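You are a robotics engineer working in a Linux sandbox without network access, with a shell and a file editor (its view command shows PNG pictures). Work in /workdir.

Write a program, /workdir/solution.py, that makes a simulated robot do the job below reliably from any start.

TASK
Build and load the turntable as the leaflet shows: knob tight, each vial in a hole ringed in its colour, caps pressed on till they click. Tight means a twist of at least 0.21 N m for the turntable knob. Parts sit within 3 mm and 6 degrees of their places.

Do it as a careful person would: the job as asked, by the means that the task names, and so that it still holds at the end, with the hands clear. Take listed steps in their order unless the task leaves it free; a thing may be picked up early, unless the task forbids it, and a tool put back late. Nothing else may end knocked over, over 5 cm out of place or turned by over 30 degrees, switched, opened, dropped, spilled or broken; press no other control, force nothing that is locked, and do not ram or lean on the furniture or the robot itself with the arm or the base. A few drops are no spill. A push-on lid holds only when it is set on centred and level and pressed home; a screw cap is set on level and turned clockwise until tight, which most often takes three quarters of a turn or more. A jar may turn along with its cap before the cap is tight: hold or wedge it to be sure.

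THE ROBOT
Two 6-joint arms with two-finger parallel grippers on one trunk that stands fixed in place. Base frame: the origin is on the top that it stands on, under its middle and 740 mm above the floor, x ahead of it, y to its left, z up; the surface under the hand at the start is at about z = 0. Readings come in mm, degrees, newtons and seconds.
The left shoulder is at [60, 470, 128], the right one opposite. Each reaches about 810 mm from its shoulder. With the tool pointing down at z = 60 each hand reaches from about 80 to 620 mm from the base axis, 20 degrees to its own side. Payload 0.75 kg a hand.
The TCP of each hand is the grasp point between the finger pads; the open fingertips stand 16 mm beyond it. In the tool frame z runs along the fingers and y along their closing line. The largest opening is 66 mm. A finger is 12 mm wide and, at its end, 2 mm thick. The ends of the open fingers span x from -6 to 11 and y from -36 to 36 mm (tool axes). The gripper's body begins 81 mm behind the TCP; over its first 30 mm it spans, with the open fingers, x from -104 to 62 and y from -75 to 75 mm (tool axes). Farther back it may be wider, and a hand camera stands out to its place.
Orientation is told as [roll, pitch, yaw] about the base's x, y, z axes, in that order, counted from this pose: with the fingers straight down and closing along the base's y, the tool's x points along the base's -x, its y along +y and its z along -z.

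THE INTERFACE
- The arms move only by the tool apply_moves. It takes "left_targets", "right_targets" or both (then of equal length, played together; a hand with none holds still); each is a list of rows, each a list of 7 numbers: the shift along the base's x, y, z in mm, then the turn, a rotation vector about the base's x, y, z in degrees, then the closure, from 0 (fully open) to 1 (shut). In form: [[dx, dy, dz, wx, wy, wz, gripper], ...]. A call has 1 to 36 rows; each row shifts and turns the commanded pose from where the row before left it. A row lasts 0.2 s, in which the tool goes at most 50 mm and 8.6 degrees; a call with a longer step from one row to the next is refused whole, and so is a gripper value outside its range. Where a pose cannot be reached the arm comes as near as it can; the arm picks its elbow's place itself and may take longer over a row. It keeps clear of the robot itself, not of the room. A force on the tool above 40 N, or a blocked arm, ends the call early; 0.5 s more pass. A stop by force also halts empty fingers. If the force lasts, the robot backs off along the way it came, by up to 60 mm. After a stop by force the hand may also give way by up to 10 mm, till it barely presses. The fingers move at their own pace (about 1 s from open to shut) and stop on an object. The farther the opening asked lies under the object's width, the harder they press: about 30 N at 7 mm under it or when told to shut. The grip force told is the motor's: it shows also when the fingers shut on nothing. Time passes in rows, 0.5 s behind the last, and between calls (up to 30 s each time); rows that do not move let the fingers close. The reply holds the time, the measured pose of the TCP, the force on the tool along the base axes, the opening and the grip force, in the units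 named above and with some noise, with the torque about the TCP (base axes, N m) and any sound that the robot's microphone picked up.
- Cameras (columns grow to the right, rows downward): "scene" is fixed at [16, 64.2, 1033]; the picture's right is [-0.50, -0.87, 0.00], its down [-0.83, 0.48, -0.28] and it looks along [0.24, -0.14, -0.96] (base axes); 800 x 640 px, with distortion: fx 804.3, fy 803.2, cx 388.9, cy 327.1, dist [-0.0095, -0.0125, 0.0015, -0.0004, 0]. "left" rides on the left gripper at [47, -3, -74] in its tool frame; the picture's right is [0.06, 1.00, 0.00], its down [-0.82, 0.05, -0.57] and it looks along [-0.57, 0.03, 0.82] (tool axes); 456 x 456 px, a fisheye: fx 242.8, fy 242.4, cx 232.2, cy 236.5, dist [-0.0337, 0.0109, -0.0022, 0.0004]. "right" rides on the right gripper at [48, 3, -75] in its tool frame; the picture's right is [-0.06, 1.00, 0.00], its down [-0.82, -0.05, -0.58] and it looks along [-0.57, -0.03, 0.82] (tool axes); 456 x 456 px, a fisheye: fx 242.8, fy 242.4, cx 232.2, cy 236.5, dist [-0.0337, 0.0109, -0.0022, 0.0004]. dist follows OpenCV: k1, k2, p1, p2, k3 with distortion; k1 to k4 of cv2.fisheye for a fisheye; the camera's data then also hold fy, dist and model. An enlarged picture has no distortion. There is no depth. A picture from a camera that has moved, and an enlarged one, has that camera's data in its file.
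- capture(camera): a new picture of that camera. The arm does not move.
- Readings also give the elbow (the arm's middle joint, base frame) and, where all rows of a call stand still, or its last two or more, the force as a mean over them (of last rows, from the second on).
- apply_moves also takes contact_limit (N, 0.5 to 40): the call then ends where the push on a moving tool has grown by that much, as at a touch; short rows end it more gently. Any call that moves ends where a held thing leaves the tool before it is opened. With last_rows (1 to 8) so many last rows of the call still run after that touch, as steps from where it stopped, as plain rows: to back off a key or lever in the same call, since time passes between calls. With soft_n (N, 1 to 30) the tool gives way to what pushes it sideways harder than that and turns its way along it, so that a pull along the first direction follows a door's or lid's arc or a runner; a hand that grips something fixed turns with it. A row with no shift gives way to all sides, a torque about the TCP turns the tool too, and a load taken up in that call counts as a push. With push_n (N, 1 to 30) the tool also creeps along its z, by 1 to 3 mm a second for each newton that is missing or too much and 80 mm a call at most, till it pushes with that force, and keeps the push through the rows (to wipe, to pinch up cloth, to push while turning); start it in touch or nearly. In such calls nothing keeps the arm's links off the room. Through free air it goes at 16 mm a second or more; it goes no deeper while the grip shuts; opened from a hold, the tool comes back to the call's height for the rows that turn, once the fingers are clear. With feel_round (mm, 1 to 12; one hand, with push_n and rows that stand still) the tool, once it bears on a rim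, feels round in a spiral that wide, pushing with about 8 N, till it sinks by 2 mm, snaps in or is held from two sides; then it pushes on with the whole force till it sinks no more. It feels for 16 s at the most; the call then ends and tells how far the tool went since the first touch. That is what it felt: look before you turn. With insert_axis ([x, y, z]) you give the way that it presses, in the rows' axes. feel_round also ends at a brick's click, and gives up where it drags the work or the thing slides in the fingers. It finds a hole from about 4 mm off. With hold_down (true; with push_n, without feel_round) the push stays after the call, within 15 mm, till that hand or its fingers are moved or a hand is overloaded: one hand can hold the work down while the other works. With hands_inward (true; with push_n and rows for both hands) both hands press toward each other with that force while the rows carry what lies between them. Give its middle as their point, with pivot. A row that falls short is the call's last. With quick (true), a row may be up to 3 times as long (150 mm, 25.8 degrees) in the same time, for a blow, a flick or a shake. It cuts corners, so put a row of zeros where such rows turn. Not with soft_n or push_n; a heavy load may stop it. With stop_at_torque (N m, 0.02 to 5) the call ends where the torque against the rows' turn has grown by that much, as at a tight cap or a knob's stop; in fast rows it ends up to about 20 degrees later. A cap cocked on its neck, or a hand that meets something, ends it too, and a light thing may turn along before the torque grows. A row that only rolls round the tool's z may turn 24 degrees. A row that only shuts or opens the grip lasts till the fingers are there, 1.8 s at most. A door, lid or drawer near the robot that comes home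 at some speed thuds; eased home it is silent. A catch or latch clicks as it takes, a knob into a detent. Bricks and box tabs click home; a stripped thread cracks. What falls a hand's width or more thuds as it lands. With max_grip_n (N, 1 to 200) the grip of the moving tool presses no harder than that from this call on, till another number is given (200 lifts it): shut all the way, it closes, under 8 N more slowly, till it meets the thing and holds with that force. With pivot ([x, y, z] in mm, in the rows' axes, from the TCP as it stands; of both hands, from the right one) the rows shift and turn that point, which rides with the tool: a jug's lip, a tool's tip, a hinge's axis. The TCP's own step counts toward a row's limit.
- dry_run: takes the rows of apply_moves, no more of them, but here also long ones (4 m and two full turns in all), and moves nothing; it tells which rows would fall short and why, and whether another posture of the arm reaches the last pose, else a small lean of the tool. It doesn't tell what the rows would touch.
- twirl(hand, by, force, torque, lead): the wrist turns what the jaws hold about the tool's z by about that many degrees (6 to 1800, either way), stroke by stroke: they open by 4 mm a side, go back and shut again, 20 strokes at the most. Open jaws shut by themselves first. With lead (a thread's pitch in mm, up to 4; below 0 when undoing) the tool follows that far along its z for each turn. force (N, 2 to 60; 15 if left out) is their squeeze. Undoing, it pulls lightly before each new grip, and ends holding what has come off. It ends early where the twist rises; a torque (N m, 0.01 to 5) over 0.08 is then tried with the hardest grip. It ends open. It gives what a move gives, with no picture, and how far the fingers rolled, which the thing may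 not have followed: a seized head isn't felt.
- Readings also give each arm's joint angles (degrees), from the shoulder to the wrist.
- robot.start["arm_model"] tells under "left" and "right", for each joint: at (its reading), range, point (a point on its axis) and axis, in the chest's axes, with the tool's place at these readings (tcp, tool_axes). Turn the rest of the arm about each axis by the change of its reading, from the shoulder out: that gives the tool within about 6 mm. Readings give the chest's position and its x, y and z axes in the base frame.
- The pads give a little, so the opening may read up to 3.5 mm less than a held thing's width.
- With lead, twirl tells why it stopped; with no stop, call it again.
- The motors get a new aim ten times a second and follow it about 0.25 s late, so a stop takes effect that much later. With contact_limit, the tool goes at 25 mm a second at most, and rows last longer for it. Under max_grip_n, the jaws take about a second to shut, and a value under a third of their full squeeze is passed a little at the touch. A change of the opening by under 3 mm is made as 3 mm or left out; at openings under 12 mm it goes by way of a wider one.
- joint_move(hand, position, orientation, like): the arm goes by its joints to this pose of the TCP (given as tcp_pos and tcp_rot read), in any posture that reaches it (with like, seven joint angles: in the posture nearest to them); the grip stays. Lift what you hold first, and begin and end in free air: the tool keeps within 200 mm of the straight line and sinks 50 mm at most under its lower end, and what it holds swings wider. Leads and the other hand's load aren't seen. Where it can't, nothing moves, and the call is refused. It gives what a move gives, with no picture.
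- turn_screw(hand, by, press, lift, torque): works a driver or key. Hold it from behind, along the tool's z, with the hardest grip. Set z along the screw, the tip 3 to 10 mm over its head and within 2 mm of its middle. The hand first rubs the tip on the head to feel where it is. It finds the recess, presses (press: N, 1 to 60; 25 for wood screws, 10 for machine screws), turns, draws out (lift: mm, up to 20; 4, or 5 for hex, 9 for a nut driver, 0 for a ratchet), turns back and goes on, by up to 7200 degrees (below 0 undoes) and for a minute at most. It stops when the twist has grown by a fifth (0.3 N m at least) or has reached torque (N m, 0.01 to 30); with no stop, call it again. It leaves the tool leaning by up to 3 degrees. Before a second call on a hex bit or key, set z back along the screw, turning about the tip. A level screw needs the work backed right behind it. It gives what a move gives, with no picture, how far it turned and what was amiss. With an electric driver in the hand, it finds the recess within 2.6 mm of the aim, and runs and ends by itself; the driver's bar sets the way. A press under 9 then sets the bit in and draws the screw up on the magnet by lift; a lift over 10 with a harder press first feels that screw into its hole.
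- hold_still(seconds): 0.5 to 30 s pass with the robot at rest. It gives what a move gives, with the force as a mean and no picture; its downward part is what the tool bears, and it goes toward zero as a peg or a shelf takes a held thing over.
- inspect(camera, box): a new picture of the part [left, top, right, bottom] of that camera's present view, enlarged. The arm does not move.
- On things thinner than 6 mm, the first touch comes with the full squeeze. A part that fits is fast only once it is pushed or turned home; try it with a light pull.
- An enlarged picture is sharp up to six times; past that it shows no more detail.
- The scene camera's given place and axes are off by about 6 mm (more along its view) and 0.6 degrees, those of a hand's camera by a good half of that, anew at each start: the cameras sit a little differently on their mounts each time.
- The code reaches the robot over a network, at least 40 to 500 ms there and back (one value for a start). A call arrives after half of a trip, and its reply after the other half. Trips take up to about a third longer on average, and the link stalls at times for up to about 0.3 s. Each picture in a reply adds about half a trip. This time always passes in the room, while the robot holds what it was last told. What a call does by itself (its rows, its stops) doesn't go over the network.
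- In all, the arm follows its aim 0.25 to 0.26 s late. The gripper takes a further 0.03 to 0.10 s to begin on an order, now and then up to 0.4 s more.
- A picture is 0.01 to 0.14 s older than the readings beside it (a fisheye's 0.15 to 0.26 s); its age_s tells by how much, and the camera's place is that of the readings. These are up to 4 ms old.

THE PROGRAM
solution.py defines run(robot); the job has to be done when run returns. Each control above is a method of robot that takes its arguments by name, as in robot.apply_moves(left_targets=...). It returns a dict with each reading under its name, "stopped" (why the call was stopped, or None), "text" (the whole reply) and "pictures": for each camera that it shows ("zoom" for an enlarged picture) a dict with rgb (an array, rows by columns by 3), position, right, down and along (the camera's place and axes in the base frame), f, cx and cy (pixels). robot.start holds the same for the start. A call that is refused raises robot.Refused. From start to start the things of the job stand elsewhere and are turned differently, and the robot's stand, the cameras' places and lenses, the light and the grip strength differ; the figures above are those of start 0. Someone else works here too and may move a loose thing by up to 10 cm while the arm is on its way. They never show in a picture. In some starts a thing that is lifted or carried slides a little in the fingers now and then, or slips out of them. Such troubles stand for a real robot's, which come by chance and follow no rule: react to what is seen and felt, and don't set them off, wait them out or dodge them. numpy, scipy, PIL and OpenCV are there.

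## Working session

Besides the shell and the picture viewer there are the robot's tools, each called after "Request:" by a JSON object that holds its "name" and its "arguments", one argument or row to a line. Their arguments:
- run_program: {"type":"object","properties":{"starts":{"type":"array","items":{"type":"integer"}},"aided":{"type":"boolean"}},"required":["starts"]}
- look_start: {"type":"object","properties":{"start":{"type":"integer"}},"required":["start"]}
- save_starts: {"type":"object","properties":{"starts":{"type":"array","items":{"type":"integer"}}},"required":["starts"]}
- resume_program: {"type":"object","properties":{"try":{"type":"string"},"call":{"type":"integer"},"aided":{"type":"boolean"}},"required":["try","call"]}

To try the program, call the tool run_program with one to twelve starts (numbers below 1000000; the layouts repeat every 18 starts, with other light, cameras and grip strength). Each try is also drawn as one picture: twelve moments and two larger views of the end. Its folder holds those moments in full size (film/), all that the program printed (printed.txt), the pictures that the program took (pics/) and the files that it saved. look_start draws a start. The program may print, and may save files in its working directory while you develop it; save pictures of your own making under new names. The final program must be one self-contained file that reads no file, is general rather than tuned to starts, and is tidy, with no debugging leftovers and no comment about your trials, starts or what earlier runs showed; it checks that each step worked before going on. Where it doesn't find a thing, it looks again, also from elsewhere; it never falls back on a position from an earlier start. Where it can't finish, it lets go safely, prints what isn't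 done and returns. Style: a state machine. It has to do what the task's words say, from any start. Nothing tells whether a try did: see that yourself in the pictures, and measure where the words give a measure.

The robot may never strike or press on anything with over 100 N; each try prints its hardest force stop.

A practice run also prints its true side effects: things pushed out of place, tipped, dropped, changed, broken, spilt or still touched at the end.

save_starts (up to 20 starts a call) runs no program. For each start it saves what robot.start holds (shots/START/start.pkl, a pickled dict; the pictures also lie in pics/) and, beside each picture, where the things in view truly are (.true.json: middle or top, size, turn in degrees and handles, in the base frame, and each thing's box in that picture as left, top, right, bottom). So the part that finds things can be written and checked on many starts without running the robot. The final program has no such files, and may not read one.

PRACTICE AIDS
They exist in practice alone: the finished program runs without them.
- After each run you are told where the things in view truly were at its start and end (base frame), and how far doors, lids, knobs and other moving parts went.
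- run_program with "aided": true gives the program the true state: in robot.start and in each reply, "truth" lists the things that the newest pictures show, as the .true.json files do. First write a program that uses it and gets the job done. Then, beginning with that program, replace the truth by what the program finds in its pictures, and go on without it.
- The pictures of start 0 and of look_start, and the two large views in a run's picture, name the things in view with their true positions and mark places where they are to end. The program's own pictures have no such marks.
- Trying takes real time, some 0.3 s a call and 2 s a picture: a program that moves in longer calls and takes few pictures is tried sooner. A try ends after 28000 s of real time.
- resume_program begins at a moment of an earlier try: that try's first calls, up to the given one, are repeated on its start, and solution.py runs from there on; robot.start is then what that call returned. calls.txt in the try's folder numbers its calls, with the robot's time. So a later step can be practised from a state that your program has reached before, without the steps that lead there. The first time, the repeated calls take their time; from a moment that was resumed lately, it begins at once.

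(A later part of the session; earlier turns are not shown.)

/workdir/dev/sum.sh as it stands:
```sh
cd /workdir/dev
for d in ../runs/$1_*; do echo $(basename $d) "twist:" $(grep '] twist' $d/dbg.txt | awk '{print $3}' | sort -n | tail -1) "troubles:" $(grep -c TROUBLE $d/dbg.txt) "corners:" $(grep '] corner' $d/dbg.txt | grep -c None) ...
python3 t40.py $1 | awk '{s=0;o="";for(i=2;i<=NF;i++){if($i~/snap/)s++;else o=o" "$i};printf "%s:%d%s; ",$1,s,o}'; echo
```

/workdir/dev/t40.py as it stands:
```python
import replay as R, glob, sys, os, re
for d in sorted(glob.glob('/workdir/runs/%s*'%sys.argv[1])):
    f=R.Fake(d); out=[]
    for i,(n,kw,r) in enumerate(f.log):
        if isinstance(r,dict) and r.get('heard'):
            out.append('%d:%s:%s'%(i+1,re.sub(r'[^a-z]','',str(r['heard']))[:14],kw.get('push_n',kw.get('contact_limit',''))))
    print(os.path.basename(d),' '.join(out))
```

Request:
{"name": "run_program", "arguments": {
  "starts": [169,170,171,172,173,174,175,176,177,178,179,180]
}}

```text
start 169: the program ran to its end; ended at 1141 s after 645 calls; force stops 0; side effects: none; picture: runs/074_start169/film.png
truly, at the start (base frame, mm): turntable base middle [272.0, -77.0, 35.0], turned -97.0 degrees; brass spacer middle [145.0, -89.0, 8.0], turned -69.0 degrees; brass spacer middle [400.0, 5.0, 8.0], turned 17.0 degrees; brass spacer middle [220.0, 54.0, 8.0], turned -113.0 degrees; hole plate middle [346.0, 261.0, 9.0], turned -3.0 degrees; blue banded vial middle [244.0, -419.0, 23.0], turned 33.0 degrees; orange banded vial middle [410.0, -64.0, 23.0], turned 107.0 degrees; green banded vial middle [117.0, -217.0, 23.0], turned -95.0 degrees; orange banded vial middle [285.0, -210.0, 23.0], turned -83.0 degrees; green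 banded vial middle [74.0, -311.0, 23.0], turned 132.0 degrees; blue banded vial middle [211.0, -353.0, 23.0], turned 166.0 degrees; turntable knob middle [144.0, 239.0, 8.0], turned 87.0 degrees; snap cap middle [80.0, 45.0, 6.0], turned -168.0 degrees; snap cap middle [182.0, -225.0, 6.0], turned 121.0 degrees; snap cap middle [185.0, -441.0, 6.0], turned -65.0 degrees; snap cap middle [467.0, -315.0, 6.0], turned -29.0 degrees
truly, at the end (base frame, mm): turntable base middle [272.0, -77.0, 35.0], turned -98.0 degrees; hole plate middle [272.0, -77.0, 49.0], turned -98.0 degrees; blue banded vial middle [321.0, -40.0, 47.0], turned 85.0 degrees; orange banded vial middle [309.0, -126.0, 47.0], turned 115.0 degrees; green banded vial middle [264.0, -138.0, 47.0], turned -98.0 degrees; orange banded vial middle [223.0, -115.0, 47.0], turned -61.0 degrees; green banded vial middle [332.0, -85.0, 47.0], turned 49.0 degrees; blue banded vial middle [210.0, -68.0, 47.0], turned -172.0 degrees; turntable knob middle [272.0, -77.0, 66.0], turned 58.0 degrees; snap cap middle [210.0, -68.0, 67.0], turned -161.0 degrees; snap cap middle [223.0, -115.0, 67.0], turned 133.0 degrees; snap cap middle [321.0, -40.0, 67.0], turned -11.0 degrees; snap cap middle [332.0, -85.0, 67.0], turned 7.0 degrees; snap cap middle [264.0, -138.0, 68.0], turned 76.0 degrees; snap cap middle [309.0, -126.0, 67.0], turned -81.0 degrees; gas inlet tube middle [321.0, 420.0, 54.0], turned -90.0 degrees
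The turntable is built and loaded.
calls 645 real 724

start 170: the program ran to its end; ended at 1234 s after 669 calls; force stops 0; side effects: none; picture: runs/074_start170/film.png
truly, at the start (base frame, mm): turntable base middle [350.0, -49.0, 35.0], turned -91.0 degrees; brass spacer middle [301.0, -243.0, 8.0], turned -44.0 degrees; brass spacer middle [388.0, 61.0, 8.0], turned -51.0 degrees; brass spacer middle [411.0, 104.0, 8.0], turned -122.0 degrees; hole plate middle [289.0, 265.0, 9.0], turned -14.0 degrees; blue banded vial middle [487.0, -60.0, 23.0], turned -156.0 degrees; orange banded vial middle [62.0, -310.0, 23.0], turned -57.0 degrees; green banded vial middle [482.0, -203.0, 23.0], turned -92.0 degrees; orange banded vial middle [48.0, -243.0, 23.0], turned 77.0 degrees; green banded vial middle [207.0, -272.0, 23.0], turned -82.0 degrees; blue banded vial middle [215.0, 77.0, 23.0], turned -56.0 degrees; turntable knob middle [130.0, 91.0, 8.0], turned 80.0 degrees; snap cap middle [285.0, -178.0, 6.0], turned -51.0 degrees; snap cap middle [303.0, -423.0, 6.0], turned -87.0 degrees; snap cap middle [112.0, -86.0, 6.0], turned 58.0 degrees; snap cap middle [463.0, 84.0, 6.0], turned -137.0 degrees
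truly, at the end (base frame, mm): turntable base middle [351.0, -51.0, 35.0], turned -93.0 degrees; brass spacer middle [341.0, -19.0, 32.0], turned 12.0 degrees; hole plate middle [351.0, -52.0, 49.0], turned -93.0 degrees; blue banded vial middle [397.0, -10.0, 47.0], turned -174.0 degrees; orange banded vial middle [392.0, -98.0, 47.0], turned -89.0 degrees; green banded vial middle [412.0, -55.0, 47.0], turned -79.0 degrees; orange banded vial middle [305.0, -94.0, 47.0], turned 59.0 degrees; green banded vial middle [348.0, -115.0, 47.0], turned -84.0 degrees; blue banded vial middle [289.0, -49.0, 47.0], turned -74.0 degrees; turntable knob middle [351.0, -51.0, 66.0], turned 29.0 degrees; snap cap middle [289.0, -49.0, 67.0], turned -53.0 degrees; snap cap middle [412.0, -55.0, 67.0], turned -46.0 degrees; snap cap middle [392.0, -98.0, 68.0], turned 26.0 degrees; snap cap middle [348.0, -115.0, 68.0], turned -154.0 degrees; snap cap middle [397.0, -10.0, 67.0], turned 28.0 degrees; snap cap middle [305.0, -94.0, 67.0], turned 114.0 degrees
The turntable is built and loaded.
calls 669 real 759

start 171: the program ran to its end; ended at 1252 s after 700 calls; force stops 0; side effects: none; picture: runs/074_start171/film.png
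truly, at the start (base frame, mm): turntable base middle [310.0, -17.0, 35.0], turned 104.0 degrees; brass spacer middle [115.0, 60.0, 8.0], turned -151.0 degrees; brass spacer middle [121.0, 112.0, 8.0], turned 144.0 degrees; brass spacer middle [118.0, -52.0, 8.0], turned -78.0 degrees; hole plate middle [359.0, 244.0, 9.0], turned 88.0 degrees; blue banded vial middle [475.0, 53.0, 23.0], turned -123.0 degrees; orange banded vial middle [446.0, 107.0, 23.0], turned 168.0 degrees; green banded vial middle [378.0, -424.0, 23.0], turned -108.0 degrees; orange banded vial middle [150.0, -160.0, 23.0], turned 129.0 degrees; green banded vial middle [156.0, -116.0, 23.0], turned 141.0 degrees; blue banded vial middle [311.0, -201.0, 23.0], turned -4.0 degrees; turntable knob middle [232.0, 135.0, 8.0], turned -147.0 degrees; snap cap middle [261.0, -374.0, 6.0], turned -57.0 degrees; snap cap middle [556.0, -245.0, 6.0], turned -51.0 degrees; snap cap middle [318.0, -251.0, 6.0], turned 137.0 degrees; snap cap middle [156.0, -247.0, 6.0], turned -27.0 degrees
truly, at the end (base frame, mm): turntable base middle [310.0, -17.0, 35.0], turned 104.0 degrees; brass spacer middle [277.0, -25.0, 32.0], turned -176.0 degrees; hole plate middle [310.0, -18.0, 49.0], turned 104.0 degrees; blue banded vial middle [371.0, -3.0, 47.0], turned -139.0 degrees; orange banded vial middle [342.0, 35.0, 47.0], turned 137.0 degrees; green banded vial middle [250.0, -33.0, 47.0], turned -81.0 degrees; orange banded vial middle [257.0, 14.0, 47.0], turned 112.0 degrees; green banded vial middle [295.0, 42.0, 47.0], turned 154.0 degrees; blue banded vial middle [279.0, -71.0, 47.0], turned -6.0 degrees; turntable knob middle [310.0, -17.0, 66.0], turned -169.0 degrees; snap cap middle [250.0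, -33.0, 67.0], turned -28.0 degrees; snap cap middle [279.0, -71.0, 67.0], turned -9.0 degrees; snap cap middle [371.0, -3.0, 67.0], turned 150.0 degrees; snap cap middle [342.0, 35.0, 68.0], turned -46.0 degrees; snap cap middle [295.0, 42.0, 67.0], turned -68.0 degrees; snap cap middle [257.0, 14.0, 68.0], turned -74.0 degrees
fetch: the cap is not where it was
The turntable is built and loaded.
calls 700 real 780

start 172: the program ran to its end; ended at 1375 s after 654 calls; force stops 0; side effects: none; picture: runs/074_start172/film.png
truly, at the start (base frame, mm): turntable base middle [350.0, -136.0, 35.0], turned -98.0 degrees; brass spacer middle [217.0, 118.0, 8.0], turned 108.0 degrees; brass spacer middle [83.0, 27.0, 8.0], turned 3.0 degrees; brass spacer middle [271.0, 87.0, 8.0], turned -177.0 degrees; hole plate middle [405.0, 126.0, 9.0], turned -98.0 degrees; blue banded vial middle [579.0, -331.0, 23.0], turned 143.0 degrees; orange banded vial middle [156.0, -157.0, 23.0], turned 78.0 degrees; green banded vial middle [307.0, -400.0, 23.0], turned 154.0 degrees; orange banded vial middle [301.0, -476.0, 23.0], turned -63.0 degrees; green banded vial middle [322.0, -295.0, 23.0], turned -120.0 degrees; blue banded vial middle [491.0, -38.0, 23.0], turned -51.0 degrees; turntable knob middle [246.0, 33.0, 8.0], turned -140.0 degrees; snap cap middle [255.0, -318.0, 6.0], turned -80.0 degrees; snap cap middle [516.0, -403.0, 6.0], turned 93.0 degrees; snap cap middle [207.0, -269.0, 6.0], turned -141.0 degrees; snap cap middle [252.0, -432.0, 6.0], turned -144.0 degrees
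truly, at the end (base frame, mm): turntable base middle [350.0, -136.0, 35.0], turned -98.0 degrees; brass spacer middle [342.0, -103.0, 32.0], turned -8.0 degrees; hole plate middle [350.0, -137.0, 49.0], turned -98.0 degrees; blue banded vial middle [400.0, -99.0, 47.0], turned 129.0 degrees; orange banded vial middle [301.0, -174.0, 47.0], turned 70.0 degrees; green banded vial middle [412.0, -145.0, 47.0], turned 145.0 degrees; orange banded vial middle [388.0, -186.0, 47.0], turned -23.0 degrees; green banded vial middle [341.0, -198.0, 47.0], turned -84.0 degrees; blue banded vial middle [289.0, -128.0, 47.0], turned -45.0 degrees; turntable knob middle [350.0, -136.0, 66.0], turned 174.0 degrees; snap cap middle [341.0, -198.0, 68.0], turned -72.0 degrees; snap cap middle [388.0, -186.0, 67.0], turned 113.0 degrees; snap cap middle [301.0, -174.0, 67.0], turned -147.0 degrees; snap cap middle [412.0, -145.0, 68.0], turned -122.0 degrees; snap cap middle [400.0, -99.0, 67.0], turned -179.0 degrees; snap cap middle [289.0, -128.0, 68.0], turned -50.0 degrees
The turntable is built and loaded.
calls 654 real 808

start 173: the program ran to its end; ended at 1564 s after 729 calls; force stops 0; side effects: none; picture: runs/074_start173/film.png
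truly, at the start (base frame, mm): turntable base middle [274.0, -37.0, 35.0], turned 7.0 degrees; brass spacer middle [95.0, -52.0, 8.0], turned -152.0 degrees; brass spacer middle [416.0, -20.0, 8.0], turned 121.0 degrees; brass spacer middle [96.0, 305.0, 8.0], turned 142.0 degrees; hole plate middle [366.0, 192.0, 9.0], turned -59.0 degrees; blue banded vial middle [416.0, -142.0, 23.0], turned -85.0 degrees; orange banded vial middle [189.0, -335.0, 23.0], turned 62.0 degrees; green banded vial middle [554.0, -229.0, 23.0], turned -1.0 degrees; orange banded vial middle [270.0, -301.0, 23.0], turned 24.0 degrees; green banded vial middle [112.0, -108.0, 23.0], turned -104.0 degrees; blue banded vial middle [330.0, -375.0, 23.0], turned 28.0 degrees; turntable knob middle [123.0, 42.0, 8.0], turned -136.0 degrees; snap cap middle [563.0, -343.0, 6.0], turned 11.0 degrees; snap cap middle [277.0, -227.0, 6.0], turned -44.0 degrees; snap cap middle [457.0, -14.0, 6.0], turned 88.0 degrees; snap cap middle [320.0, -256.0, 6.0], turned -179.0 degrees
truly, at the end (base frame, mm): turntable base middle [274.0, -37.0, 35.0], turned 8.0 degrees; hole plate middle [274.0, -37.0, 49.0], turned 8.0 degrees; blue banded vial middle [282.0, -98.0, 47.0], turned -76.0 degrees; orange banded vial middle [311.0, 13.0, 47.0], turned 71.0 degrees; green banded vial middle [335.0, -28.0, 47.0], turned 36.0 degrees; orange banded vial middle [324.0, -74.0, 47.0], turned 52.0 degrees; green banded vial middle [265.0, 24.0, 47.0], turned -112.0 degrees; blue banded vial middle [225.0, 1.0, 47.0], turned 66.0 degrees; turntable knob middle [274.0, -37.0, 66.0], turned -147.0 degrees; snap cap middle [225.0, 1.0, 68.0], turned 80.0 degrees; snap cap middle [335.0, -28.0, 67.0], turned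 -39.0 degrees; snap cap middle [324.0, -74.0, 67.0], turned 95.0 degrees; snap cap middle [311.0, 13.0, 67.0], turned -155.0 degrees; snap cap middle [282.0, -98.0, 67.0], turned -22.0 degrees; snap cap middle [265.0, 24.0, 67.0], turned 143.0 degrees; gas inlet tube middle [371.0, 470.0, 54.0], turned -90.0 degrees
place: the right arm did not arrive (stopped in row 6 (right hand): the held thing left the tool; the commanded pose is now the measured one)
The turntable is built and loaded.
calls 729 real 875

start 174: the program ran to its end; ended at 1208 s after 659 calls; force stops 0; side effects: none; picture: runs/074_start174/film.png
truly, at the start (base frame, mm): turntable base middle [355.0, 5.0, 35.0], turned 124.0 degrees; brass spacer middle [209.0, 82.0, 8.0], turned -38.0 degrees; brass spacer middle [321.0, -244.0, 8.0], turned -63.0 degrees; brass spacer middle [76.0, 218.0, 8.0], turned 166.0 degrees; hole plate middle [379.0, 230.0, 9.0], turned 172.0 degrees; blue banded vial middle [305.0, -306.0, 23.0], turned 32.0 degrees; orange banded vial middle [307.0, -381.0, 23.0], turned 6.0 degrees; green banded vial middle [260.0, -225.0, 23.0], turned -74.0 degrees; orange banded vial middle [366.0, -436.0, 23.0], turned 30.0 degrees; green banded vial middle [418.0, -358.0, 23.0], turned 62.0 degrees; blue banded vial middle [146.0, -137.0, 23.0], turned 170.0 degrees; turntable knob middle [193.0, 184.0, 8.0], turned 133.0 degrees; snap cap middle [543.0, -293.0, 6.0], turned -149.0 degrees; snap cap middle [428.0, -143.0, 6.0], turned -58.0 degrees; snap cap middle [160.0, -256.0, 6.0], turned -148.0 degrees; snap cap middle [170.0, -25.0, 6.0], turned 99.0 degrees
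truly, at the end (base frame, mm): turntable base middle [302.0, -81.0, 35.0], turned 127.0 degrees; brass spacer middle [275.0, -101.0, 32.0], turned -75.0 degrees; hole plate middle [302.0, -81.0, 49.0], turned 127.0 degrees; blue banded vial middle [292.0, -143.0, 47.0], turned 54.0 degrees; orange banded vial middle [311.0, -20.0, 47.0], turned 57.0 degrees; green banded vial middle [265.0, -31.0, 47.0], turned -7.0 degrees; orange banded vial middle [240.0, -72.0, 47.0], turned 96.0 degrees; green banded vial middle [252.0, -117.0, 47.0], turned 69.0 degrees; blue banded vial middle [352.0, -44.0, 47.0], turned 147.0 degrees; turntable knob middle [302.0, -81.0, 66.0], turned 59.0 degrees; snap cap middle [292.0, -143.0, 67.0], turned -112.0 degrees; snap cap middle [352.0, -44.0, 67.0], turned -64.0 degrees; snap cap middle [265.0, -31.0, 67.0], turned -141.0 degrees; snap cap middle [311.0, -20.0, 67.0], turned 90.0 degrees; snap cap middle [241.0, -71.0, 68.0], turned -87.0 degrees; snap cap middle [252.0, -117.0, 67.0], turned 139.0 degrees
The turntable is built and loaded.
calls 659 real 751

start 175: the program ran to its end; ended at 1242 s after 699 calls; force stops 0; side effects: none; picture: runs/074_start175/film.png
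truly, at the start (base frame, mm): turntable base middle [288.0, -28.0, 35.0], turned -17.0 degrees; brass spacer middle [135.0, -19.0, 8.0], turned 109.0 degrees; brass spacer middle [428.0, -2.0, 8.0], turned -146.0 degrees; brass spacer middle [148.0, -95.0, 8.0], turned -46.0 degrees; hole plate middle [238.0, 296.0, 9.0], turned -118.0 degrees; blue banded vial middle [157.0, -161.0, 23.0], turned -45.0 degrees; orange banded vial middle [194.0, -404.0, 23.0], turned -100.0 degrees; green banded vial middle [443.0, -138.0, 23.0], turned 129.0 degrees; orange banded vial middle [200.0, -360.0, 23.0], turned -140.0 degrees; green banded vial middle [441.0, -216.0, 23.0], turned 76.0 degrees; blue banded vial middle [199.0, -228.0, 23.0], turned -67.0 degrees; turntable knob middle [201.0, 145.0, 8.0], turned -65.0 degrees; snap cap middle [250.0, 106.0, 6.0], turned 98.0 degrees; snap cap middle [404.0, -367.0, 6.0], turned 81.0 degrees; snap cap middle [249.0, -326.0, 6.0], turned -150.0 degrees; snap cap middle [-18.0, -255.0, 6.0], turned -94.0 degrees
truly, at the end (base frame, mm): turntable base middle [288.0, -28.0, 35.0], turned -17.0 degrees; hole plate middle [288.0, -28.0, 49.0], turned -17.0 degrees; blue banded vial middle [270.0, -86.0, 47.0], turned -63.0 degrees; orange banded vial middle [343.0, 2.0, 47.0], turned 19.0 degrees; green banded vial middle [348.0, -45.0, 47.0], turned 126.0 degrees; orange banded vial middle [318.0, -82.0, 47.0], turned -138.0 degrees; green banded vial middle [306.0, 32.0, 47.0], turned 99.0 degrees; blue banded vial middle [259.0, 26.0, 47.0], turned -93.0 degrees; turntable knob middle [288.0, -28.0, 66.0], turned -86.0 degrees; snap cap middle [270.0, -86.0, 67.0], turned 80.0 degrees; snap cap middle [342.0, 2.0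, 68.0], turned 95.0 degrees; snap cap middle [318.0, -82.0, 67.0], turned -123.0 degrees; snap cap middle [259.0, 26.0, 67.0], turned -141.0 degrees; snap cap middle [306.0, 32.0, 67.0], turned 171.0 degrees; snap cap middle [348.0, -45.0, 67.0], turned -12.0 degrees; gas inlet tube middle [321.0, 470.0, 54.0], turned -90.0 degrees
fetch: the plate is not where it was
The turntable is built and loaded.
calls 699 real 782

start 176: the program ran to its end; ended at 1499 s after 700 calls; force stops 0; side effects: none; picture: runs/074_start176/film.png
truly, at the start (base frame, mm): turntable base middle [281.0, 36.0, 35.0], turned -100.0 degrees; brass spacer middle [114.0, 142.0, 8.0], turned 61.0 degrees; brass spacer middle [218.0, 168.0, 8.0], turned -156.0 degrees; brass spacer middle [406.0, 108.0, 8.0], turned 89.0 degrees; hole plate middle [249.0, 293.0, 9.0], turned 98.0 degrees; blue banded vial middle [321.0, -85.0, 23.0], turned -1.0 degrees; orange banded vial middle [261.0, -232.0, 23.0], turned 169.0 degrees; green banded vial middle [209.0, -191.0, 23.0], turned -105.0 degrees; orange banded vial middle [464.0, -319.0, 23.0], turned -80.0 degrees; green banded vial middle [70.0, -211.0, 23.0], turned -169.0 degrees; blue banded vial middle [108.0, -147.0, 23.0], turned -140.0 degrees; turntable knob middle [131.0, 61.0, 8.0], turned 51.0 degrees; snap cap middle [422.0, 156.0, 6.0], turned -94.0 degrees; snap cap middle [262.0, -189.0, 6.0], turned -167.0 degrees; snap cap middle [284.0, -288.0, 6.0], turned 70.0 degrees; snap cap middle [451.0, -265.0, 6.0], turned -20.0 degrees
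truly, at the end (base frame, mm): turntable base middle [280.0, 36.0, 35.0], turned -99.0 degrees; hole plate middle [280.0, 36.0, 49.0], turned -100.0 degrees; blue banded vial middle [219.0, 47.0, 47.0], turned 22.0 degrees; orange banded vial middle [229.0, 0.0, 47.0], turned -172.0 degrees; green banded vial middle [269.0, -25.0, 47.0], turned -101.0 degrees; orange banded vial middle [315.0, -15.0, 47.0], turned -30.0 degrees; green banded vial middle [341.0, 25.0, 47.0], turned 124.0 degrees; blue banded vial middle [331.0, 72.0, 47.0], turned -101.0 degrees; turntable knob middle [280.0, 36.0, 66.0], turned 52.0 degrees; snap cap middle [315.0, -16.0, 68.0], turned -104.0 degrees; snap cap middle [229.0, 0.0, 68.0], turned -161.0 degrees; snap cap middle [341.0, 25.0, 68.0], turned 105.0 degrees; snap cap middle [331.0, 72.0, 67.0], turned 16.0 degrees; snap cap middle [269.0, -25.0, 67.0], turned -34.0 degrees; snap cap middle [219.0, 47.0, 67.0], turned -148.0 degrees; gas inlet tube middle [321.0, 520.0, 54.0], turned -90.0 degrees
fetch: the plate slipped out of the fingers
The turntable is built and loaded.
calls 700 real 856

start 177: the program ran to its end; ended at 1191 s after 627 calls; force stops 0; side effects: none; picture: runs/074_start177/film.png
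truly, at the start (base frame, mm): turntable base middle [316.0, -166.0, 35.0], turned 178.0 degrees; brass spacer middle [50.0, -119.0, 8.0], turned 76.0 degrees; brass spacer middle [137.0, 56.0, 8.0], turned -8.0 degrees; brass spacer middle [112.0, 213.0, 8.0], turned -125.0 degrees; hole plate middle [344.0, 53.0, 9.0], turned -21.0 degrees; blue banded vial middle [466.0, -365.0, 23.0], turned 23.0 degrees; orange banded vial middle [445.0, -461.0, 23.0], turned -14.0 degrees; green banded vial middle [93.0, -283.0, 23.0], turned -111.0 degrees; orange banded vial middle [205.0, -408.0, 23.0], turned -104.0 degrees; green banded vial middle [158.0, -50.0, 23.0], turned -24.0 degrees; blue banded vial middle [219.0, -479.0, 23.0], turned 43.0 degrees; turntable knob middle [174.0, -149.0, 8.0], turned -135.0 degrees; snap cap middle [182.0, 42.0, 6.0], turned -95.0 degrees; snap cap middle [129.0, -229.0, 6.0], turned 114.0 degrees; snap cap middle [265.0, -409.0, 6.0], turned 3.0 degrees; snap cap middle [515.0, -369.0, 6.0], turned -75.0 degrees
truly, at the end (base frame, mm): turntable base middle [316.0, -166.0, 35.0], turned 178.0 degrees; brass spacer middle [285.0, -153.0, 32.0], turned -27.0 degrees; brass spacer middle [348.0, -156.0, 32.0], turned -50.0 degrees; hole plate middle [316.0, -167.0, 49.0], turned 178.0 degrees; blue banded vial middle [318.0, -105.0, 47.0], turned 69.0 degrees; orange banded vial middle [270.0, -209.0, 47.0], turned 57.0 degrees; green banded vial middle [314.0, -229.0, 47.0], turned -130.0 degrees; orange banded vial middle [274.0, -122.0, 47.0], turned -107.0 degrees; green banded vial middle [255.0, -165.0, 47.0], turned -43.0 degrees; blue banded vial middle [358.0, -213.0, 47.0], turned 87.0 degrees; turntable knob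 middle [316.0, -166.0, 66.0], turned -174.0 degrees; snap cap middle [318.0, -105.0, 67.0], turned -110.0 degrees; snap cap middle [274.0, -122.0, 67.0], turned 98.0 degrees; snap cap middle [271.0, -209.0, 68.0], turned 45.0 degrees; snap cap middle [314.0, -229.0, 68.0], turned -62.0 degrees; snap cap middle [358.0, -213.0, 68.0], turned 73.0 degrees
fetch: the spacer is not where it was
The turntable is built and loaded.
calls 627 real 744

start 178: the program ran to its end; ended at 1171 s after 664 calls; force stops 0; side effects: none; picture: runs/074_start178/film.png
truly, at the start (base frame, mm): turntable base middle [305.0, -109.0, 35.0], turned -90.0 degrees; brass spacer middle [414.0, -154.0, 8.0], turned -26.0 degrees; brass spacer middle [79.0, 109.0, 8.0], turned 109.0 degrees; brass spacer middle [453.0, 37.0, 8.0], turned -113.0 degrees; hole plate middle [357.0, 221.0, 9.0], turned -52.0 degrees; blue banded vial middle [479.0, -455.0, 23.0], turned 178.0 degrees; orange banded vial middle [494.0, -242.0, 23.0], turned -138.0 degrees; green banded vial middle [565.0, -344.0, 23.0], turned -73.0 degrees; orange banded vial middle [180.0, -171.0, 23.0], turned 111.0 degrees; green banded vial middle [316.0, -283.0, 23.0], turned 142.0 degrees; blue banded vial middle [499.0, 15.0, 23.0], turned 22.0 degrees; turntable knob middle [177.0, 76.0, 8.0], turned 141.0 degrees; snap cap middle [406.0, -442.0, 6.0], turned 119.0 degrees; snap cap middle [209.0, -292.0, 6.0], turned -145.0 degrees; snap cap middle [486.0, -71.0, 6.0], turned -122.0 degrees; snap cap middle [100.0, -149.0, 6.0], turned 176.0 degrees
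truly, at the end (base frame, mm): turntable base middle [301.0, -115.0, 35.0], turned -89.0 degrees; hole plate middle [300.0, -115.0, 49.0], turned -89.0 degrees; blue banded vial middle [344.0, -70.0, 47.0], turned -121.0 degrees; orange banded vial middle [345.0, -158.0, 47.0], turned -122.0 degrees; green banded vial middle [363.0, -114.0, 47.0], turned -76.0 degrees; orange banded vial middle [257.0, -160.0, 47.0], turned 126.0 degrees; green banded vial middle [302.0, -176.0, 47.0], turned 177.0 degrees; blue banded vial middle [239.0, -116.0, 47.0], turned -7.0 degrees; turntable knob middle [301.0, -115.0, 66.0], turned 110.0 degrees; snap cap middle [344.0, -70.0, 67.0], turned 179.0 degrees; snap cap middle [257.0, -160.0, 67.0], turned -131.0 degrees; snap cap middle [345.0, -158.0, 68.0], turned -120.0 degrees; snap cap middle [239.0, -115.0, 68.0], turned 162.0 degrees; snap cap middle [363.0, -114.0, 67.0], turned -81.0 degrees; snap cap middle [302.0, -176.0, 68.0], turned 23.0 degrees; black indicator electrode middle [371.0, 460.0, 56.0], turned -90.0 degrees
fetch: the spacer is not where it was
The turntable is built and loaded.
calls 664 real 743

start 179: the program ran to its end; ended at 1083 s after 621 calls; force stops 0; side effects: none; picture: runs/074_start179/film.png
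truly, at the start (base frame, mm): turntable base middle [334.0, -139.0, 35.0], turned -80.0 degrees; brass spacer middle [145.0, -58.0, 8.0], turned 158.0 degrees; brass spacer middle [479.0, -48.0, 8.0], turned -24.0 degrees; brass spacer middle [184.0, -4.0, 8.0], turned -116.0 degrees; hole plate middle [305.0, 121.0, 9.0], turned -89.0 degrees; blue banded vial middle [302.0, -531.0, 23.0], turned -178.0 degrees; orange banded vial middle [261.0, -281.0, 23.0], turned -23.0 degrees; green banded vial middle [327.0, -358.0, 23.0], turned 79.0 degrees; orange banded vial middle [188.0, -265.0, 23.0], turned 63.0 degrees; green banded vial middle [189.0, -168.0, 23.0], turned -29.0 degrees; blue banded vial middle [189.0, -457.0, 23.0], turned -135.0 degrees; turntable knob middle [202.0, -80.0, 8.0], turned -143.0 degrees; snap cap middle [577.0, -397.0, 6.0], turned 115.0 degrees; snap cap middle [538.0, -483.0, 6.0], turned 77.0 degrees; snap cap middle [281.0, -405.0, 6.0], turned 81.0 degrees; snap cap middle [463.0, -480.0, 6.0], turned -122.0 degrees
truly, at the end (base frame, mm): turntable base middle [334.0, -140.0, 35.0], turned -80.0 degrees; brass spacer middle [328.0, -173.0, 32.0], turned -14.0 degrees; hole plate middle [334.0, -140.0, 49.0], turned -81.0 degrees; blue banded vial middle [370.0, -90.0, 47.0], turned -123.0 degrees; orange banded vial middle [298.0, -190.0, 47.0], turned -27.0 degrees; green banded vial middle [395.0, -130.0, 47.0], turned 73.0 degrees; orange banded vial middle [384.0, -176.0, 47.0], turned 44.0 degrees; green banded vial middle [344.0, -200.0, 47.0], turned -37.0 degrees; blue banded vial middle [272.0, -149.0, 47.0], turned -79.0 degrees; turntable knob middle [334.0, -140.0, 66.0], turned 175.0 degrees; snap cap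 middle [395.0, -130.0, 67.0], turned 155.0 degrees; snap cap middle [370.0, -90.0, 67.0], turned 129.0 degrees; snap cap middle [298.0, -190.0, 67.0], turned 122.0 degrees; snap cap middle [384.0, -176.0, 67.0], turned -81.0 degrees; snap cap middle [344.0, -200.0, 67.0], turned -85.0 degrees; snap cap middle [272.0, -149.0, 67.0], turned -135.0 degrees
The turntable is built and loaded.
calls 621 real 699

start 180: the program ran to its end; ended at 1144 s after 623 calls; force stops 0; side effects: none; picture: runs/074_start180/film.png
truly, at the start (base frame, mm): turntable base middle [352.0, -14.0, 35.0], turned -102.0 degrees; brass spacer middle [212.0, 227.0, 8.0], turned -121.0 degrees; brass spacer middle [219.0, 154.0, 8.0], turned -11.0 degrees; brass spacer middle [89.0, -3.0, 8.0], turned -9.0 degrees; hole plate middle [357.0, 211.0, 9.0], turned 168.0 degrees; blue banded vial middle [481.0, -348.0, 23.0], turned -125.0 degrees; orange banded vial middle [186.0, -111.0, 23.0], turned -65.0 degrees; green banded vial middle [99.0, -313.0, 23.0], turned 150.0 degrees; orange banded vial middle [188.0, -183.0, 23.0], turned 112.0 degrees; green banded vial middle [255.0, -219.0, 23.0], turned 102.0 degrees; blue banded vial middle [203.0, -375.0, 23.0], turned 137.0 degrees; turntable knob middle [211.0, 78.0, 8.0], turned 159.0 degrees; snap cap middle [224.0, -268.0, 6.0], turned -34.0 degrees; snap cap middle [143.0, -297.0, 6.0], turned -138.0 degrees; snap cap middle [322.0, -450.0, 6.0], turned -2.0 degrees; snap cap middle [63.0, -65.0, 6.0], turned -33.0 degrees
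truly, at the end (base frame, mm): turntable base middle [352.0, -19.0, 35.0], turned -111.0 degrees; hole plate middle [352.0, -19.0, 49.0], turned -111.0 degrees; blue banded vial middle [294.0, 4.0, 47.0], turned -74.0 degrees; orange banded vial middle [295.0, -44.0, 47.0], turned -86.0 degrees; green banded vial middle [409.0, -42.0, 47.0], turned -156.0 degrees; orange banded vial middle [377.0, -75.0, 47.0], turned 106.0 degrees; green banded vial middle [329.0, -77.0, 47.0], turned 111.0 degrees; blue banded vial middle [409.0, 7.0, 47.0], turned -95.0 degrees; turntable knob middle [352.0, -19.0, 66.0], turned 118.0 degrees; snap cap middle [295.0, -44.0, 68.0], turned -24.0 degrees; snap cap middle [329.0, -77.0, 68.0], turned -144.0 degrees; snap cap middle [409.0, 7.0, 67.0], turned 51.0 degrees; snap cap middle [377.0, -75.0, 67.0], turned -68.0 degrees; snap cap middle [294.0, 4.0, 67.0], turned -133.0 degrees; snap cap middle [410.0, -42.0, 68.0], turned 21.0 degrees; electrode holder middle [295.0, 480.0, 17.0], turned -90.0 degrees
The turntable is built and loaded.
calls 623 real 735
```

```bash
cd /workdir; sh dev/sum.sh 074; grep -h "sought" runs/074_*/dbg.txt | cut -c1-150; grep -c "] bear" runs/074_*/dbg.txt | tr '\n' ' '
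```

```text
074_start169 twist: 0.37 troubles: 0 corners: 0/2 3116222
074_start170 twist: 0.37 troubles: 0 corners: 0/2 3116222
074_start171 twist: 0.42 troubles: 1 corners: 0/2 3116222
074_start172 twist: 0.39 troubles: 0 corners: 0/2 3116222
074_start173 twist: 0.35 troubles: 1 corners: 0/2 3116222
074_start174 twist: 0.39 troubles: 0 corners: 0/2 3116222
074_start175 twist: 0.35 troubles: 1 corners: 0/2 3116222
074_start176 twist: 0.36 troubles: 1 corners: 0/2 3116212
074_start177 twist: 0.41 troubles: 1 corners: 0/2 3116222
074_start178 twist: 0.36 troubles: 1 corners: 0/2 3116222
074_start179 twist: 0.36 troubles: 0 corners: 0/2 3116222
074_start180 twist: 0.35 troubles: 0 corners: 0/2 3116222
074_start169:6; 074_start170:6; 074_start171:6; 074_start172:6; 074_start173:6; 074_start174:6; 074_start175:6; 074_start176:6; 074_start177:6; 074_start178:6; 074_start179:6; 074_start180:6; 
[355] sought [ 0.6 -1.3 17.0]  [-0.8 -2.2  7.4] 
[313] sought [ 0.4 -1.4 -0.5] stopped in row 4: it sank and bears again, or is held from two sides [-1.7 -2.3  1.8] 
[637] sought [-1.5 -0.5 -0.4] stopped in row 4: it sank and bears again, or is held from two sides [-1.9 -2.4  3.0] 
[415] sought [ 1.0 -0.3  0.6]  [-0.6  0.6  7.8] 
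[476] sought [ 0.0 -1.8 -1.7] stopped in row 4: it sank and bears again, or is held from two sides [-1.0 -1.6  4.4] snap
[423] sought [-0.9 -2.3 -0.6]  [-0.4 -2.0  8.9] 
[538] sought [-2.3  1.9 -0.3] stopped in row 4: it sank and bears again, or is held from two sides [-1.9 -2.8  1.1] 
[621] sought [-1.4 -0.2 -1.4] stopped in row 4: it sank and bears again, or is held from two sides [0.1 0.1 5.1] 
[668] sought [-1.2 -0.2 -0.8] stopped in row 4: it sank and bears again, or is held from two sides [0.3 1.3 7.7] 
[340] sought [0.3 1.3 0.8]  [-0.5 -2.6  9.8] 
[411] sought [-0.0 -1.4 -0.4] stopped in row 4: it sank and bears again, or is held from two sides [-1.2 -1.9  1.3] 
[386] sought [ 0.9  1.1 -0.6]  [-1.5  0.0  9.0] 
[429] sought [-0.9 -1.3 -0.5] stopped in row 4: it sank and bears again, or is held from two sides [0.5 1.0 6.6] 
runs/074_start169/dbg.txt:20 runs/074_start170/dbg.txt:19 runs/074_start171/dbg.txt:19 runs/074_start172/dbg.txt:19 runs/074_start173/dbg.txt:22 runs/074_start174/dbg.txt:18 runs/074_start175/dbg.txt:21 runs/074_start176/dbg.txt:21 runs/074_start177/dbg.txt:17 runs/074_start178/dbg.txt:18 runs/074_start179/dbg.txt:18 runs/074_start180/dbg.txt:19 
```

View /workdir/runs/074_start177/film.png

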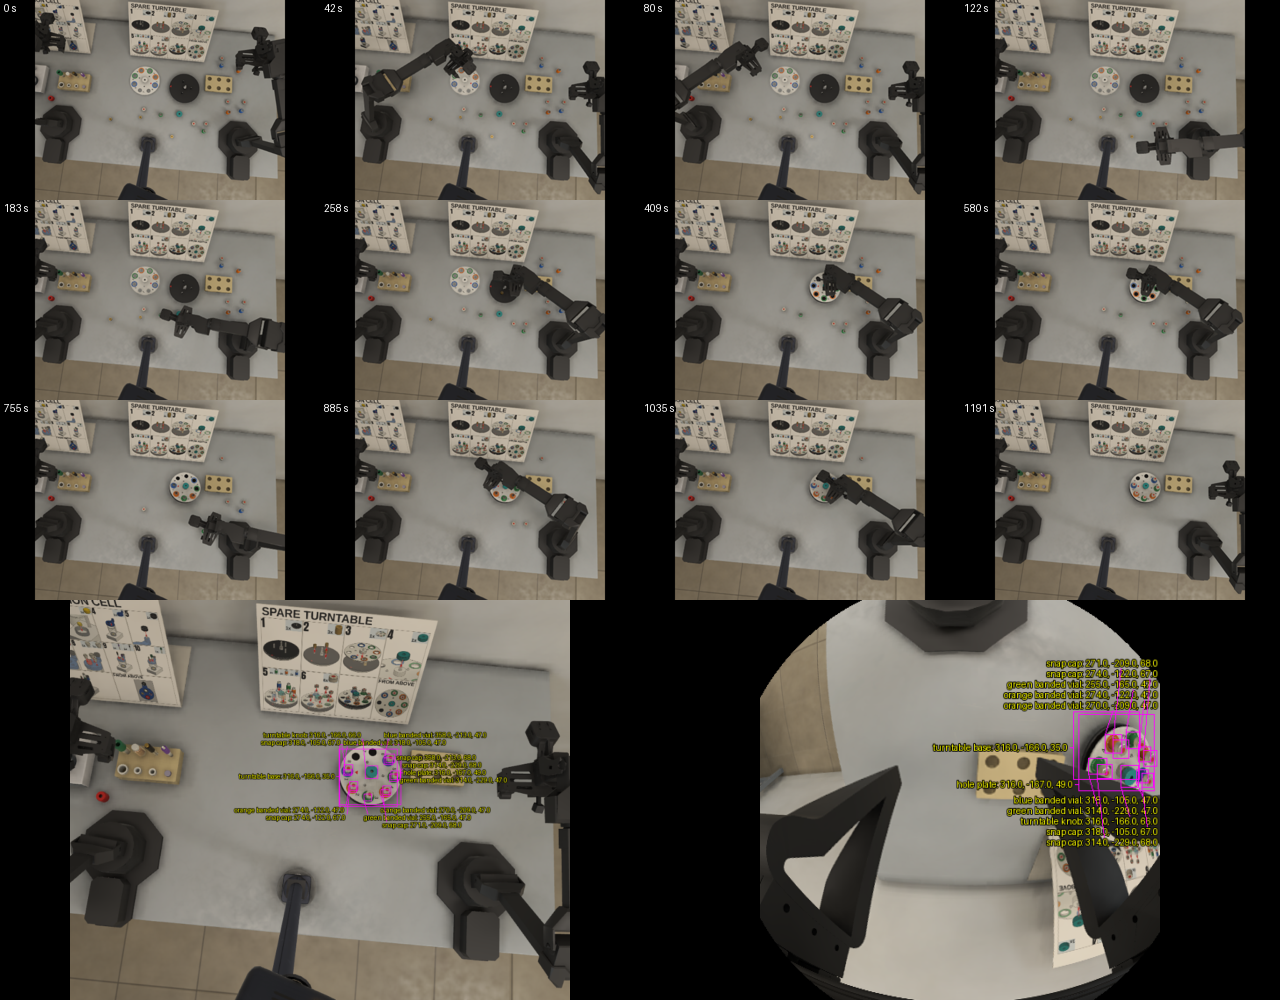

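```bash
cd /workdir/dev; tail -16 ../runs/074_start177/dbg.txt | cut -c1-120; cat last.py; python3 last.py 074_start177 074_start173 074_start176 074_start180
```

```text
[612] turntable [0.8 0.1 0.5] [ 0.0 -0.1 -0.0] 0.94 166
[613] turntable [ 0.0 -0.0  0.0] [ 0.0 -0.0 -0.0] 0.92 166
[614] in place [0.9 0.4 1.8] 0.86 80 1.09
[615] turntable [-0.0 -0.1 -0.0] [-0.0 -0.0 -0.0] 0.96 166
[616] in place [-0.0  0.1  0.0] 1.0 40 0.05
[617] turntable [-0.0 -0.1 -0.0] [-0.0 -0.1 -0.0] 0.96 166
[618] in place [-0.3 -0.3 -0.0] 1.0 40 0.42
[619] turntable [-0.0 -0.1 -0.0] [-0.0 -0.1 -0.0] 0.95 166
[620] in place [ 0.1 -0.6 -0.0] 1.0 40 0.62
[621] turntable [-0.0 -0.0 -0.1] [ 0.0 -0.0  0.0] 0.97 167
[622] in place [ 0.4 -0.1 -0.0] 1.0 40 0.41
[623] turntable [-0.1 -0.1 -0.1] [-0.0 -0.0  0.0] 0.96 167
[624] in place [-0.2 -0.2 -0.0] 1.0 40 0.3
[625] turntable [-0.1 -0.0 -0.0] [0.0 0.0 0.0] 0.95 167
[626] in place [0.0 0.1 0.0] 1.0 40 0.07
[626] state finish
"""last.py RUN... : the last wide hand picture of each run, cropped to the turntable"""
import sys,glob,os,cv2,numpy as np
out=[]
for r in sys.argv[1:]:
    fs=sorted(glob.glob('/workdir/runs/%s/pics/*.png'%r),key=lambda f:int(os.path.basename(f).split('_')[0]))
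    f=[f for f in fs if 'left' in os.path.basename(f) or 'right' in os.path.basename(f)][-1]
    im=cv2.resize(cv2.imread(f)[0:230,100:360],None,fx=2,fy=2,interpolation=cv2.INTER_CUBIC)
    cv2.putText(im,r,(4,18),0,.6,(0,255,255),2); out.append(im)
while len(out)%3: out.append(0*out[0])
cv2.imwrite('/workdir/v/a.png',np.vstack([np.hstack(out[i:i+3]) for i in range(0,len(out),3)]))
```

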